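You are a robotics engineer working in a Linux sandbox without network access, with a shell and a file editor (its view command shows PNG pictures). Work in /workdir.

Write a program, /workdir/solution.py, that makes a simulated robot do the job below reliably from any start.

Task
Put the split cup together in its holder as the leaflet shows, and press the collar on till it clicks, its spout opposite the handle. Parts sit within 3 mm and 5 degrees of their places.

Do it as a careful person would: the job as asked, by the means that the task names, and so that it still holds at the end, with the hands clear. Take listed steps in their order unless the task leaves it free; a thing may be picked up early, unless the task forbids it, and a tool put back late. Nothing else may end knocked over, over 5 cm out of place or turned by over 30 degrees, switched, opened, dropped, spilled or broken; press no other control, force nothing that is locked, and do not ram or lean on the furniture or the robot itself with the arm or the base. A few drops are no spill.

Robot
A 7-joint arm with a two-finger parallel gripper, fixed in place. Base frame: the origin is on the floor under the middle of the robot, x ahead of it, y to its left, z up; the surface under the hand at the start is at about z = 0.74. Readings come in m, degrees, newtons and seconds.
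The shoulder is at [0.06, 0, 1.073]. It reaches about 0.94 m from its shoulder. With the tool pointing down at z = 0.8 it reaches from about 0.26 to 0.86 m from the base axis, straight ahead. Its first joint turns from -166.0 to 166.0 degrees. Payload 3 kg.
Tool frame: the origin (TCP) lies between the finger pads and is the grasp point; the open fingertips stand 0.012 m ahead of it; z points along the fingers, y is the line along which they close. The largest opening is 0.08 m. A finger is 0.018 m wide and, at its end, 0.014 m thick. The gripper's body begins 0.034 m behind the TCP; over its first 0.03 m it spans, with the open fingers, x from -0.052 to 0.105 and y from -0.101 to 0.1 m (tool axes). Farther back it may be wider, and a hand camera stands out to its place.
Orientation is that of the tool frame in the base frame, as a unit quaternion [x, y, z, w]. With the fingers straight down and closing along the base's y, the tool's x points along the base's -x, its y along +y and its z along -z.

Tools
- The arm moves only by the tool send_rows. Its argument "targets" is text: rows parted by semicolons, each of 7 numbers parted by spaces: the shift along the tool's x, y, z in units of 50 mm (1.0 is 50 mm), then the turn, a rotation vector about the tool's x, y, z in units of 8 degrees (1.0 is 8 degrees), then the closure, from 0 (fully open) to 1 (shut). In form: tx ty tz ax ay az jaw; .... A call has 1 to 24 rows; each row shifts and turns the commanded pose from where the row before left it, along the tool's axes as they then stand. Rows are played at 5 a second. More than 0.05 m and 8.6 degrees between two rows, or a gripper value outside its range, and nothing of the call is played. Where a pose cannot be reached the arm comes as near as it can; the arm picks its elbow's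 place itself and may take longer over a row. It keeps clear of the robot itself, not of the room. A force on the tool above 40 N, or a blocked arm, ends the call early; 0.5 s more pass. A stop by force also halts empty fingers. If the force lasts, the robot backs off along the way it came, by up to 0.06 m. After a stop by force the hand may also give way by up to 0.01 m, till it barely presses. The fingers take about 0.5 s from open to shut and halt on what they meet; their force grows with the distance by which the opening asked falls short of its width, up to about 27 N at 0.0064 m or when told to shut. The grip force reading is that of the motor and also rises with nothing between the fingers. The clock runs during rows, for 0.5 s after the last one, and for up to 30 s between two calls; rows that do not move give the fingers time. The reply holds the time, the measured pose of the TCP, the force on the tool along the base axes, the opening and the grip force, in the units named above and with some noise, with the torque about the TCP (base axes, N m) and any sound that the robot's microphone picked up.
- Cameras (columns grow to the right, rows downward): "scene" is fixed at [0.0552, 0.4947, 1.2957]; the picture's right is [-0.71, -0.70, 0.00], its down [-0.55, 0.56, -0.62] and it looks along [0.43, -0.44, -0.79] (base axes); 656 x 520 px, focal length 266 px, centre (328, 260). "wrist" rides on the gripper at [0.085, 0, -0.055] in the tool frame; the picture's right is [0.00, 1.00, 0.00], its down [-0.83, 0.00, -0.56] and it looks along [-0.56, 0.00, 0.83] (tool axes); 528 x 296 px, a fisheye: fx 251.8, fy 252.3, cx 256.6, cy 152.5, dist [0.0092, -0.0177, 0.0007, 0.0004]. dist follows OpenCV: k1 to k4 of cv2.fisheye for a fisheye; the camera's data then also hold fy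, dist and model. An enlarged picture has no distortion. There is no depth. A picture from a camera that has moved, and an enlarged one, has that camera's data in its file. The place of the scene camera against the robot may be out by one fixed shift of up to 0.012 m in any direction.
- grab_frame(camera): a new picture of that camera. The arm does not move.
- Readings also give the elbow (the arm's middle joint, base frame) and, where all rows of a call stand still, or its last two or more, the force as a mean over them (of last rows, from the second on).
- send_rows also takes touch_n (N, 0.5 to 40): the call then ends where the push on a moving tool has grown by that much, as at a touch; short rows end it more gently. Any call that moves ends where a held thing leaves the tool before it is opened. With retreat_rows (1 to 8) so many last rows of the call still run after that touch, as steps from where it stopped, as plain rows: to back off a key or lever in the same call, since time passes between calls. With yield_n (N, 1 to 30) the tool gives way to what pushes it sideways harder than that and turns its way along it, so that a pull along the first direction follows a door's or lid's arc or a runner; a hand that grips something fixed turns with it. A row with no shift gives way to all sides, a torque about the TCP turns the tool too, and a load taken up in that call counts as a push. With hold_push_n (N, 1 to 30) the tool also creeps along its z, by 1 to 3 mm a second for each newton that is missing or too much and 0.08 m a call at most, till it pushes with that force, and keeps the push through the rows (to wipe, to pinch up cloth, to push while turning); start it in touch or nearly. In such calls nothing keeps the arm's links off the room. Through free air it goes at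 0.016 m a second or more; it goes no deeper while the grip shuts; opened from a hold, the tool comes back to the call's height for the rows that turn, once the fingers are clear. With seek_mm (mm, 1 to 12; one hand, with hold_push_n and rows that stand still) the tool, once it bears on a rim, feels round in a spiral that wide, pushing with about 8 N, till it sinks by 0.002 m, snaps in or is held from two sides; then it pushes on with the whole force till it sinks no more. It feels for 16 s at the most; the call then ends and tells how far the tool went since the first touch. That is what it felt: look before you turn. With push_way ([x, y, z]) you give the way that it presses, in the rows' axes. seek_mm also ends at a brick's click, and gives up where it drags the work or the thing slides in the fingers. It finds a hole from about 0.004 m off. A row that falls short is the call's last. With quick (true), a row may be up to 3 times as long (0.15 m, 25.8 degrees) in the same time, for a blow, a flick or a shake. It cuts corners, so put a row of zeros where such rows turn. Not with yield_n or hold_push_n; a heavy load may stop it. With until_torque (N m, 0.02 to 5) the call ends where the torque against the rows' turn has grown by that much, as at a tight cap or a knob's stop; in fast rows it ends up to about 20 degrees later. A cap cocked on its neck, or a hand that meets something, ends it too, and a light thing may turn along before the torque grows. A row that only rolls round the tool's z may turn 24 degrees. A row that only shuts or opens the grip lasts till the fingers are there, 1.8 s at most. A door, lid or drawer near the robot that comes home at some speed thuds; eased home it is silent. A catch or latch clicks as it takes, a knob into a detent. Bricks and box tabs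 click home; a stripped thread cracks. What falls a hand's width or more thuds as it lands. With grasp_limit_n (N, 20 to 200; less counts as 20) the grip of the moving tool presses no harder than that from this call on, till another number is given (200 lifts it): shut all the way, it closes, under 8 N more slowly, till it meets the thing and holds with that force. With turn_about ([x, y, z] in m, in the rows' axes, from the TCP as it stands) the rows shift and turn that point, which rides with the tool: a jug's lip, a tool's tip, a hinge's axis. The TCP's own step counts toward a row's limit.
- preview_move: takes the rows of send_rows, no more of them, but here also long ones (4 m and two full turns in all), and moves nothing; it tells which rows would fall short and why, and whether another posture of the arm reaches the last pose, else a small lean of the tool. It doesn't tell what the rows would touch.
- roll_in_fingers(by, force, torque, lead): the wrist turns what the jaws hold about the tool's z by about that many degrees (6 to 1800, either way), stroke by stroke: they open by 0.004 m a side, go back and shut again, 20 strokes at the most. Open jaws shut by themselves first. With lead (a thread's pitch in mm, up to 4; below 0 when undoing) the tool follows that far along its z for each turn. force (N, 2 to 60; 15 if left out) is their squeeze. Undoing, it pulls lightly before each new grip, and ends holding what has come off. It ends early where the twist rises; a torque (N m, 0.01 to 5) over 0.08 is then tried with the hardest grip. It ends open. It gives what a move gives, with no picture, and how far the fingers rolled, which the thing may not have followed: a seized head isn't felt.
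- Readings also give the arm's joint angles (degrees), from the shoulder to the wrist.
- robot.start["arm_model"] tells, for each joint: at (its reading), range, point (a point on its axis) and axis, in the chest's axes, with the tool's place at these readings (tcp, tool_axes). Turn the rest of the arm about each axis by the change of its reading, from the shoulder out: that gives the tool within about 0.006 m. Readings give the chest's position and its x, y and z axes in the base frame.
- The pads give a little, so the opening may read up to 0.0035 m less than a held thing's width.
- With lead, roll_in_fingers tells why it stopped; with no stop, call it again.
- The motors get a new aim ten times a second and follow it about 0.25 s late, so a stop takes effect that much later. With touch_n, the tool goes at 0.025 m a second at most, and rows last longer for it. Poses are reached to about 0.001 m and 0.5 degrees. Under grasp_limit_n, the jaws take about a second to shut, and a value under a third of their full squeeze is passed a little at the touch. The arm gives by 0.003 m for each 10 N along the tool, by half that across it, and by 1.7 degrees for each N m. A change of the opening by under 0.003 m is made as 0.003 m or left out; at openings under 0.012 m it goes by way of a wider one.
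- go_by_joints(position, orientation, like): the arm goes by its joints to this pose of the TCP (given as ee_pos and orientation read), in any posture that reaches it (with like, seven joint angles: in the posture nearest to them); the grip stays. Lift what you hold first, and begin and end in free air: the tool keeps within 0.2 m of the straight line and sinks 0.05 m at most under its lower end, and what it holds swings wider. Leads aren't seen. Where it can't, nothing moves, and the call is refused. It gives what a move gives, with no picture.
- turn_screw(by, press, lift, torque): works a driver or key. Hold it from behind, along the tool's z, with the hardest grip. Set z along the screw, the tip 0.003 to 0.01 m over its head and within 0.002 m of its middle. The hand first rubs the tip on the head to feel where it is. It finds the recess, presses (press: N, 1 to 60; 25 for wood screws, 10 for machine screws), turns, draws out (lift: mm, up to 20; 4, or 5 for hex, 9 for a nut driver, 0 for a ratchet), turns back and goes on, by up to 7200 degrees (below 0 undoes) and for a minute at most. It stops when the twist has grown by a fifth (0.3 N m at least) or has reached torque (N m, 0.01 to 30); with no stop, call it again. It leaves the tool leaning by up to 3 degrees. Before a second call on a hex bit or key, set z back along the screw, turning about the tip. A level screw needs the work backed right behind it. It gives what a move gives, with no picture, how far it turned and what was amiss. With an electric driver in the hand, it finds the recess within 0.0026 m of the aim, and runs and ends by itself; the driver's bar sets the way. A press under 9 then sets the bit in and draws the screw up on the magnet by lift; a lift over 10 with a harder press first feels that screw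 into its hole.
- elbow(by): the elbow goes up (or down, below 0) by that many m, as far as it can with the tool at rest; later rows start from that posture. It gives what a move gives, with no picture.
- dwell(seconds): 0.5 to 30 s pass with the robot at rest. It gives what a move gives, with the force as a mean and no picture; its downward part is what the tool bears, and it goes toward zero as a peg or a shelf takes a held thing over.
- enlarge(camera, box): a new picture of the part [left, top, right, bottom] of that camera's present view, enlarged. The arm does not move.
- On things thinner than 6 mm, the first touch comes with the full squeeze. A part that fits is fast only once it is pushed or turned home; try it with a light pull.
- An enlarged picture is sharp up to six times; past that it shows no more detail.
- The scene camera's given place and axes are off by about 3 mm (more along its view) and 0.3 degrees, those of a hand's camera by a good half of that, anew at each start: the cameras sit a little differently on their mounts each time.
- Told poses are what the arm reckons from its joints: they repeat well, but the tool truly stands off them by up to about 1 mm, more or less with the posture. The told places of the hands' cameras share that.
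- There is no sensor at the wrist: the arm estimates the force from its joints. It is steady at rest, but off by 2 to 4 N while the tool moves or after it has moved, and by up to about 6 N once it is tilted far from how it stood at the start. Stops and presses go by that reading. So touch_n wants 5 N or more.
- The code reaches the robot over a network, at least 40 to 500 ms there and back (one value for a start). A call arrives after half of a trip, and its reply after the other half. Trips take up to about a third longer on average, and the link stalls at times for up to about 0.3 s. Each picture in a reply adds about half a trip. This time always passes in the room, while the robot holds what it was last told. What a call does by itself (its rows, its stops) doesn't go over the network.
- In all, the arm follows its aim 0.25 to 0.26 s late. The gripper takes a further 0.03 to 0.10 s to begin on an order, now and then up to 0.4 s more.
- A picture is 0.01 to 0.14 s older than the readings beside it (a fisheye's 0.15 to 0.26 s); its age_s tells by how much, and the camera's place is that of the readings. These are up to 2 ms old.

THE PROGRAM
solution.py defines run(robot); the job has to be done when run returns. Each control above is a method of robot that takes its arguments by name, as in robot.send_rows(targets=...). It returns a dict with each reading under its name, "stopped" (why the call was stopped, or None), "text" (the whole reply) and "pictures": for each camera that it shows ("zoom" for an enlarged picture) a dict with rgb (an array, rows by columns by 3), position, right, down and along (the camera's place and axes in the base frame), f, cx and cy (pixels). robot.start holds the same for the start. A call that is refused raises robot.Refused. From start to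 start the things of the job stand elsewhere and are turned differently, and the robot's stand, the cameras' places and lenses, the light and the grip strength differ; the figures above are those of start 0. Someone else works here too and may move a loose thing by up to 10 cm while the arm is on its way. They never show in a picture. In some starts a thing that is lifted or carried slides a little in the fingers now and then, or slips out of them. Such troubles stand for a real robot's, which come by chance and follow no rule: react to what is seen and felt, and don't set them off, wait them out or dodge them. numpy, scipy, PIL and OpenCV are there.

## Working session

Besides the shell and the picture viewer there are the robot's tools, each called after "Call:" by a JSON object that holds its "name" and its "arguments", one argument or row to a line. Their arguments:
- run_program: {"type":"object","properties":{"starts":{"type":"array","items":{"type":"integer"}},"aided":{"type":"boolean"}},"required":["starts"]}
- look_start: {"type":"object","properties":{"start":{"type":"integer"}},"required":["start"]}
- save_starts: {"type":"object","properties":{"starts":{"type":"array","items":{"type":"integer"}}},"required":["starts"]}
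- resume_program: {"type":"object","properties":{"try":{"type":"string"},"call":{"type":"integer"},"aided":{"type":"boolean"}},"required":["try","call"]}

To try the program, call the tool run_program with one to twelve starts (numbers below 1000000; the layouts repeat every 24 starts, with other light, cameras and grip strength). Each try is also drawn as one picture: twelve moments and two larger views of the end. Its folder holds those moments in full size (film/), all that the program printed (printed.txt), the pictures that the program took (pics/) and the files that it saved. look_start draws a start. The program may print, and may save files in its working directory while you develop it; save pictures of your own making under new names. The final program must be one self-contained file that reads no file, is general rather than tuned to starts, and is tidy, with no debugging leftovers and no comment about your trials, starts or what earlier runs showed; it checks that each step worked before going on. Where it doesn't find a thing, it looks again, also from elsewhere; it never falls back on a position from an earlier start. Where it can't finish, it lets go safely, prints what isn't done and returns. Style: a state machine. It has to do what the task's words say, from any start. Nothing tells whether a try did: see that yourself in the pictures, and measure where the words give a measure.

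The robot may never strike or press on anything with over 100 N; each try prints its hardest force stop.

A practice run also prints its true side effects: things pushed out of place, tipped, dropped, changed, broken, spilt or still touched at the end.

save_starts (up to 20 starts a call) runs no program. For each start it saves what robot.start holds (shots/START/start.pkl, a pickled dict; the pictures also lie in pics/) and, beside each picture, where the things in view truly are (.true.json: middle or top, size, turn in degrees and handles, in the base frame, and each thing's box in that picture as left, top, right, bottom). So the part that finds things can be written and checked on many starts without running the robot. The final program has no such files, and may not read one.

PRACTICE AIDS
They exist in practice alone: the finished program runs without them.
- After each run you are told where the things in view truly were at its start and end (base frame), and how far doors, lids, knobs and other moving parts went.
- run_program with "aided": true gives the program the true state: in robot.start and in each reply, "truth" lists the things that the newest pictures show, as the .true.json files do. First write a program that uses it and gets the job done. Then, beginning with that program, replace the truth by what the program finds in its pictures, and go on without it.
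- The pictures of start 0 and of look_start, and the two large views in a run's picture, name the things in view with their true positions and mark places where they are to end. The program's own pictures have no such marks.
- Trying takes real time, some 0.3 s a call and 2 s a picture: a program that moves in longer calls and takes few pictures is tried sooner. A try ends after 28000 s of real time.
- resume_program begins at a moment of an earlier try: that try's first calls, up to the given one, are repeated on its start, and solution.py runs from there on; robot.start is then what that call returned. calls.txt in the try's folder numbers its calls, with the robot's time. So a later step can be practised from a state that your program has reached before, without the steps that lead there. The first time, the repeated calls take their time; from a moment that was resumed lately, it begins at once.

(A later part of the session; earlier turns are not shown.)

View /workdir/tmp/sAB.png

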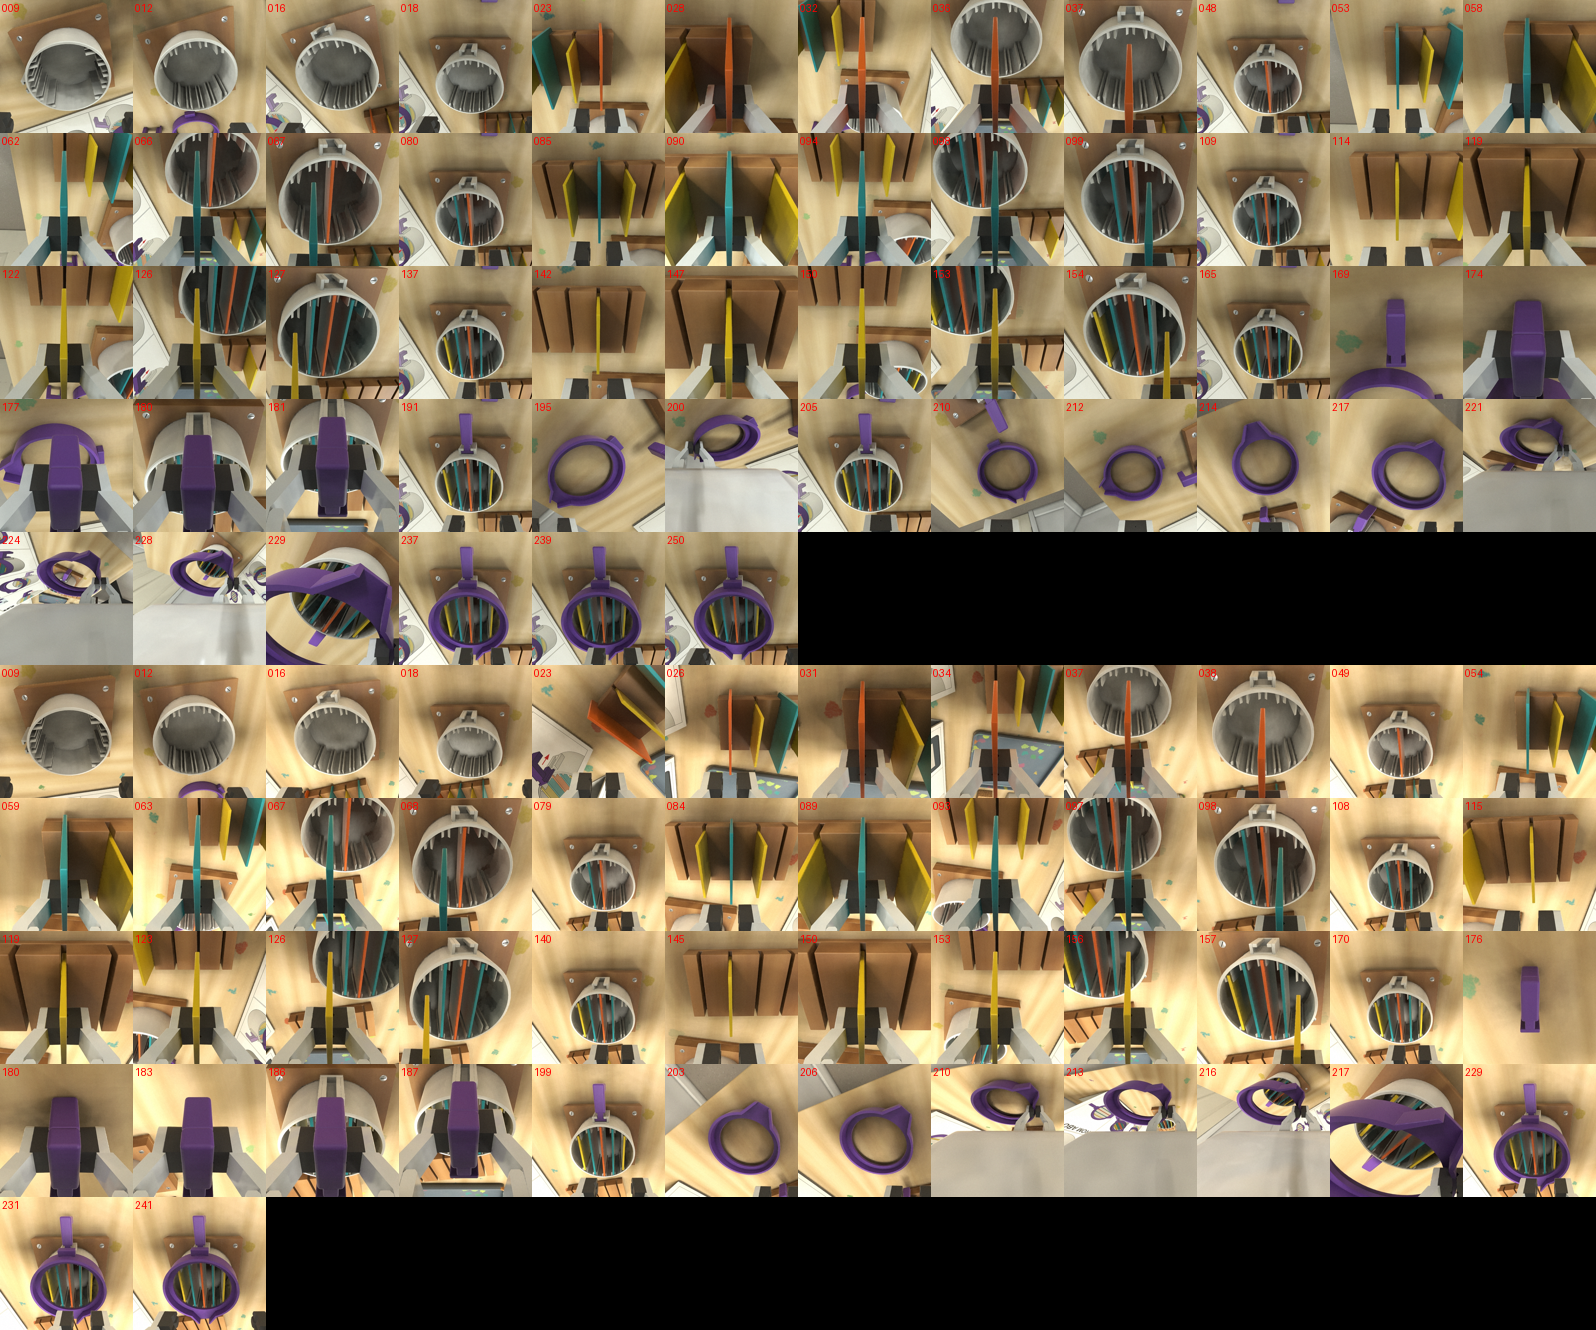

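View /workdir/tmp/sC.png

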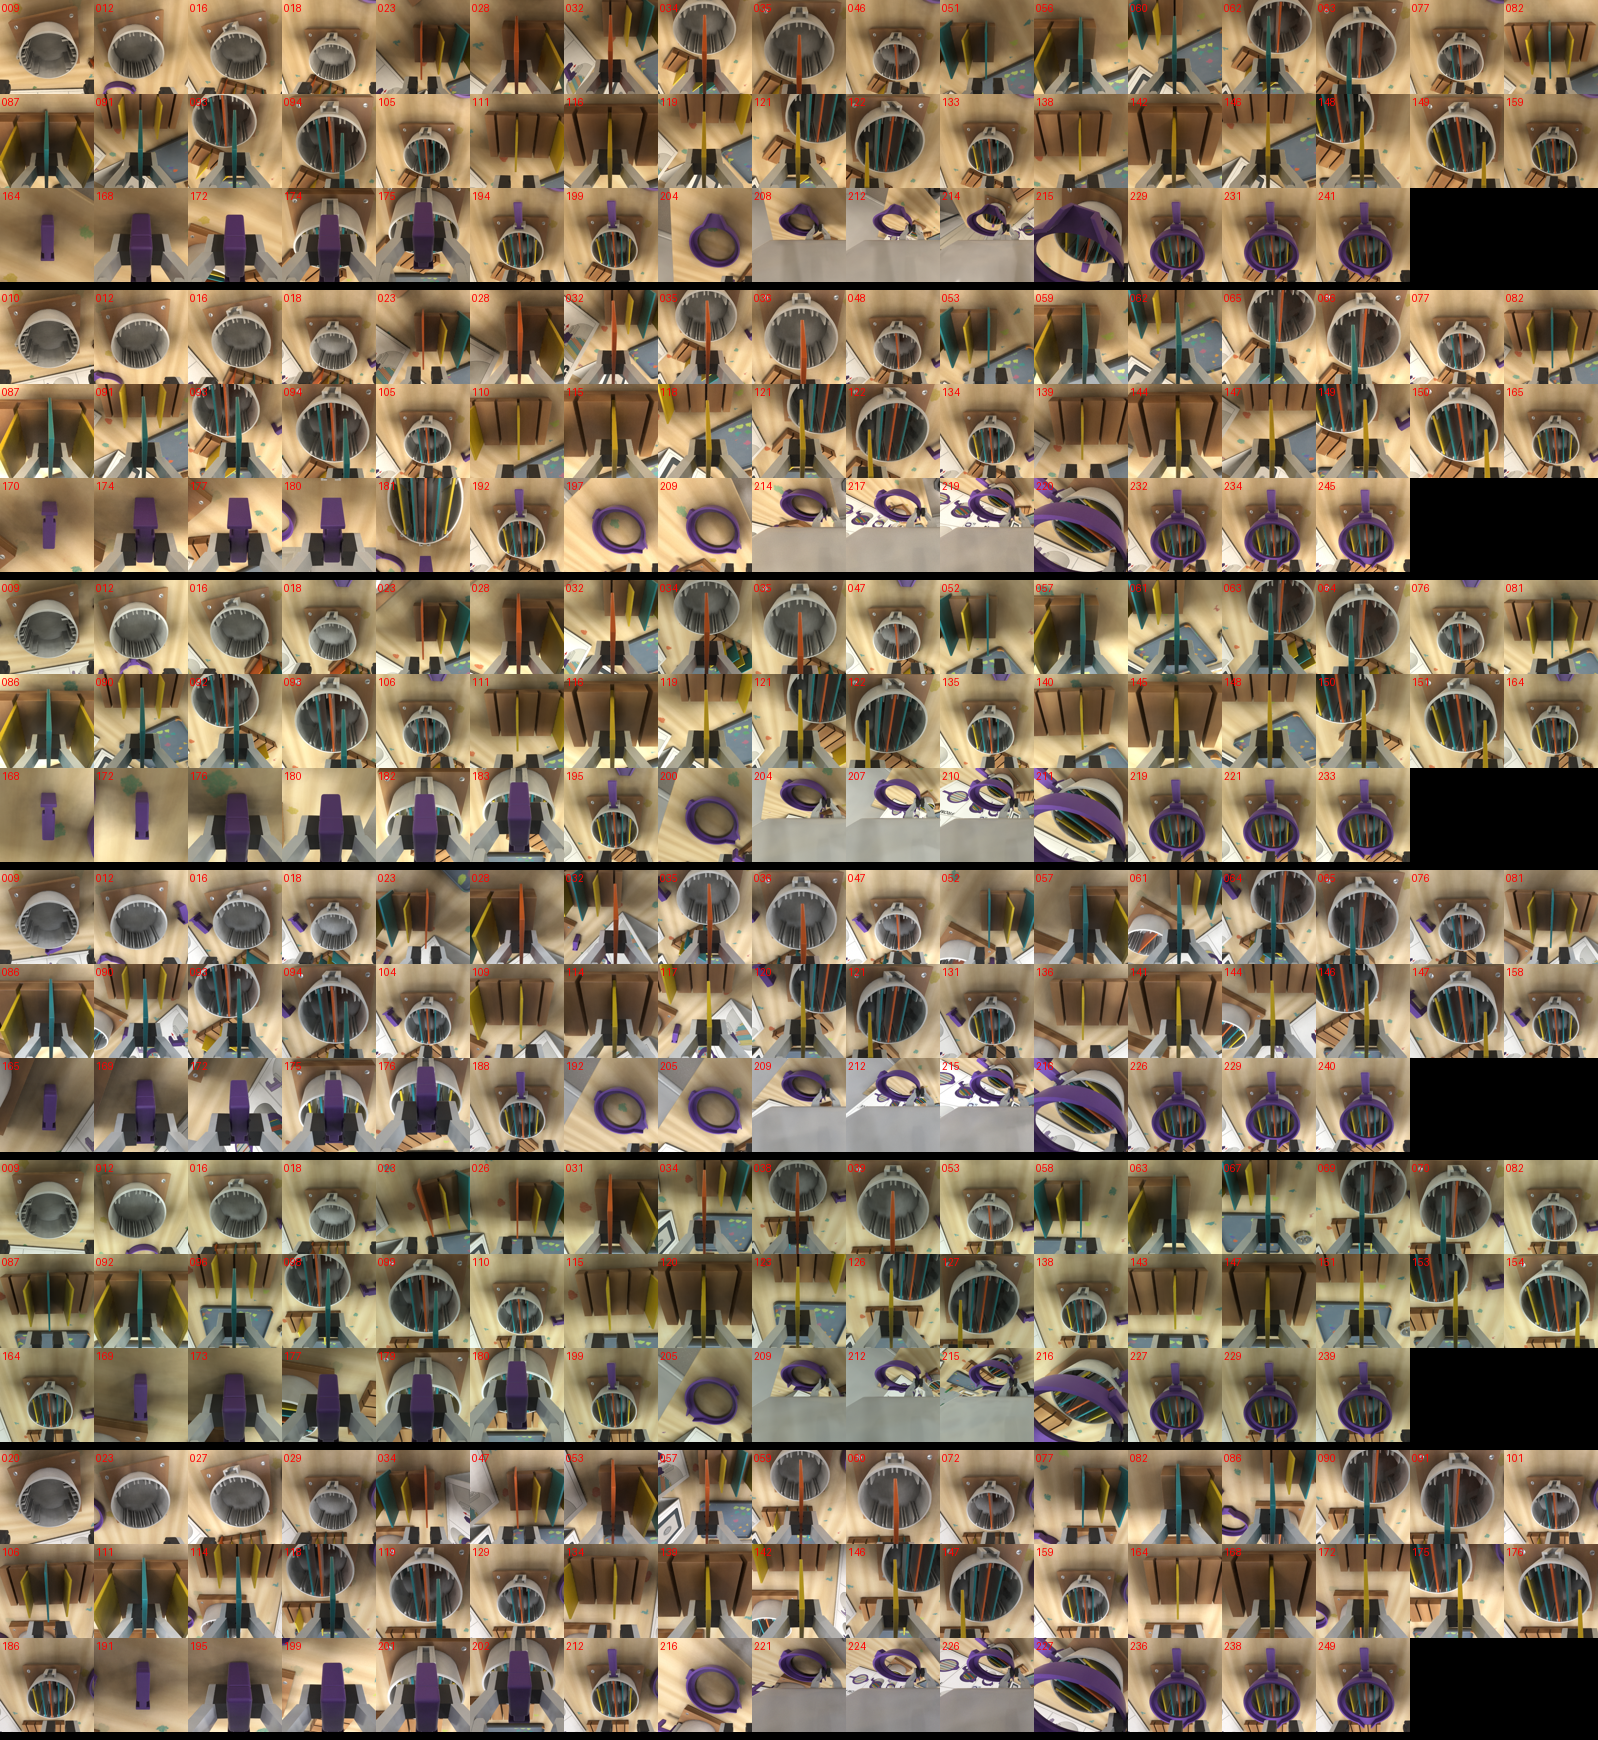

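```bash
cd /workdir && sed -n 160,182p runs/131_start514/calls.txt | tr '\n' ';'; echo; ls runs/131_start514/pics | grep png | sed -n '48,66p' | tr '\n' ' '; grep -n "def grasp" -A45 src/f_job.py | head -90; grep -n "def lift" -A28 src/f_job.py
```

```text
160 266.7 s enlarge;161 271.7 s send_rows;162 271.8 s grab_frame;163 275.5 s send_rows;164 275.7 s enlarge;165 278.1 s send_rows;166 282.4 s send_rows;167 283.6 s send_rows;168 283.8 s enlarge;169 285.9 s send_rows;170 287.0 s send_rows;171 288.3 s send_rows;172 293.3 s send_rows;173 293.5 s enlarge;174 298.5 s send_rows;175 298.7 s grab_frame;176 302.6 s send_rows;177 302.8 s enlarge;178 306.3 s send_rows;179 306.5 s enlarge;180 310.4 s send_rows;181 310.6 s enlarge;182 325.5 s send_rows;
177_zoom.png 180_zoom.png 181_zoom.png 191_zoom.png 193_wrist.png 195_zoom.png 200_zoom.png 205_zoom.png 208_wrist.png 210_zoom.png 212_zoom.png 214_zoom.png 217_zoom.png 221_zoom.png 224_zoom.png 228_zoom.png 229_zoom.png 237_zoom.png 239_zoom.png 398:    def grasp(self):
399-        """Lowers the open fingers around the part, unless they touch something on the way."""
400-        arm, tool = self.arm, self.plan.tool
401-        arm.opening = self.plan.grip.opening
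402-        arm.go(advanced(tool, min(tool[2, 3] - HOVER_Z + 0.01, -0.03)))
403-        arm.go(tool, step=0.005, touch=TOUCH_N)
404-        return self.pinch if arm.tool[2, 3] < tool[2, 3] + 2.5 * MM else self.back_off
405-
406-    def close_on_part(self):
407-        """Shuts the fingers. Tells whether they hold the part."""
408-        self.hold = self.plan.grip.squeezed(inverse(self.arm.tool) @ self.plan.stand)
409-        self.arm.set_opening(0)
410-        return self.holding()
411-
412-    def pinch(self):
413-        """Shuts the fingers, and makes sure that they hold the part as planned."""
414-        part = self.part
415-        if not self.close_on_part() or self.measure_hold(part.grip_spread, part.grip_spread, GRIP_ERRORS) < 0.25:
416-            return self.back_off
417-        self.hold = self.plan.grip.squeezed(self.hold)
418-        part.astray = True
419-        return self.lift
420-
421-    def back_off(self):
422-        """Leaves a grip that didn't work, so that another is tried."""
423-        self.failed_grips.append(self.plan.take)
424-        self.let_go()
425-        return self.find
426-
427-    def measure_hold(self, spread, wider_spread, shifts):
428-        """Measures the part in the fingers, where it may be off by one of the shifts. Tells how well it showed."""
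429-        arm, part = self.arm, self.part
430-        corners = np.vstack(part.shape)
431-        view = arm.look([corners, corners - 0.025 * UP], arm.tool @ self.hold, 0.006)
432-        twisted = [part.fit_held(view, arm.tool @ spun(self.hold, yaw), spread, 2.5) for yaw in part.twists]
433-        slid = [part.fit_held(view, arm.tool @ shifted(self.hold, shift), wider_spread, 3) for shift in shifts]
434-        (found, support), elsewhere = (max(fits, key=lambda one: one[1]) for fits in (twisted, slid))
435-        if elsewhere[1] > support + 0.08:
436-            found, support = elsewhere
437-        if support > LEAST_SUPPORT:
438-            self.hold = part.settled(inverse(arm.tool) @ found, self.plan.grip)
439-        return support
440-
441-    def measure_slide(self):
442-        return self.measure_hold(self.part.held_spread, self.part.slid_spread, SLIDES) > LEAST_SUPPORT
443-
458:    def lift(self):
459-        """Lifts the part, and checks that it has come along and hasn't slid too far."""
460-        self.arm.go(advanced(self.arm.aim, -0.025), step=0.008)
461-        self.arm.rise(self.carry_height())
462-        self.measure_slide()
463-        if not self.holding():
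464-            return self.recover
465-        return self.align if self.part.overlap(self.hold) > self.part.least_overlap else self.put_back
466-
467-    def put_down(self, where):
468-        """Lowers the held part till it rests at a pose, and lets go."""
469-        tool = within_reach(where @ inverse(self.hold), where[:3, 3])
470-        self.arm.rise(self.carry_height())
471-        self.arm.go(at_height(tool, max(self.carry_height(), tool[2, 3] + 0.03)))
472-        self.arm.go(shifted(tool, 0.03 * UP), step=0.01, touch=TOUCH_N)
473-        self.arm.go(shifted(tool, -1 * MM * UP), step=0.002, touch=TOUCH_N, pressing=True)
474-        self.arm.go(shifted(self.arm.tool, 0.5 * MM * UP))
475-        self.let_go()
476-
477-    def put_back(self):
478-        """Sets a part that is badly held down where it stood, to take it anew."""
479-        self.put_down(self.plan.stand)
480-        return self.find
481-
482-    # -------- a part that has gone astray
483-
484-    def at_cup(self, point):
485-        """Whether a point lies in or over the cup."""
486-        return length((point - self.cup[:3, 3])[:2]) < 53 * MM
```

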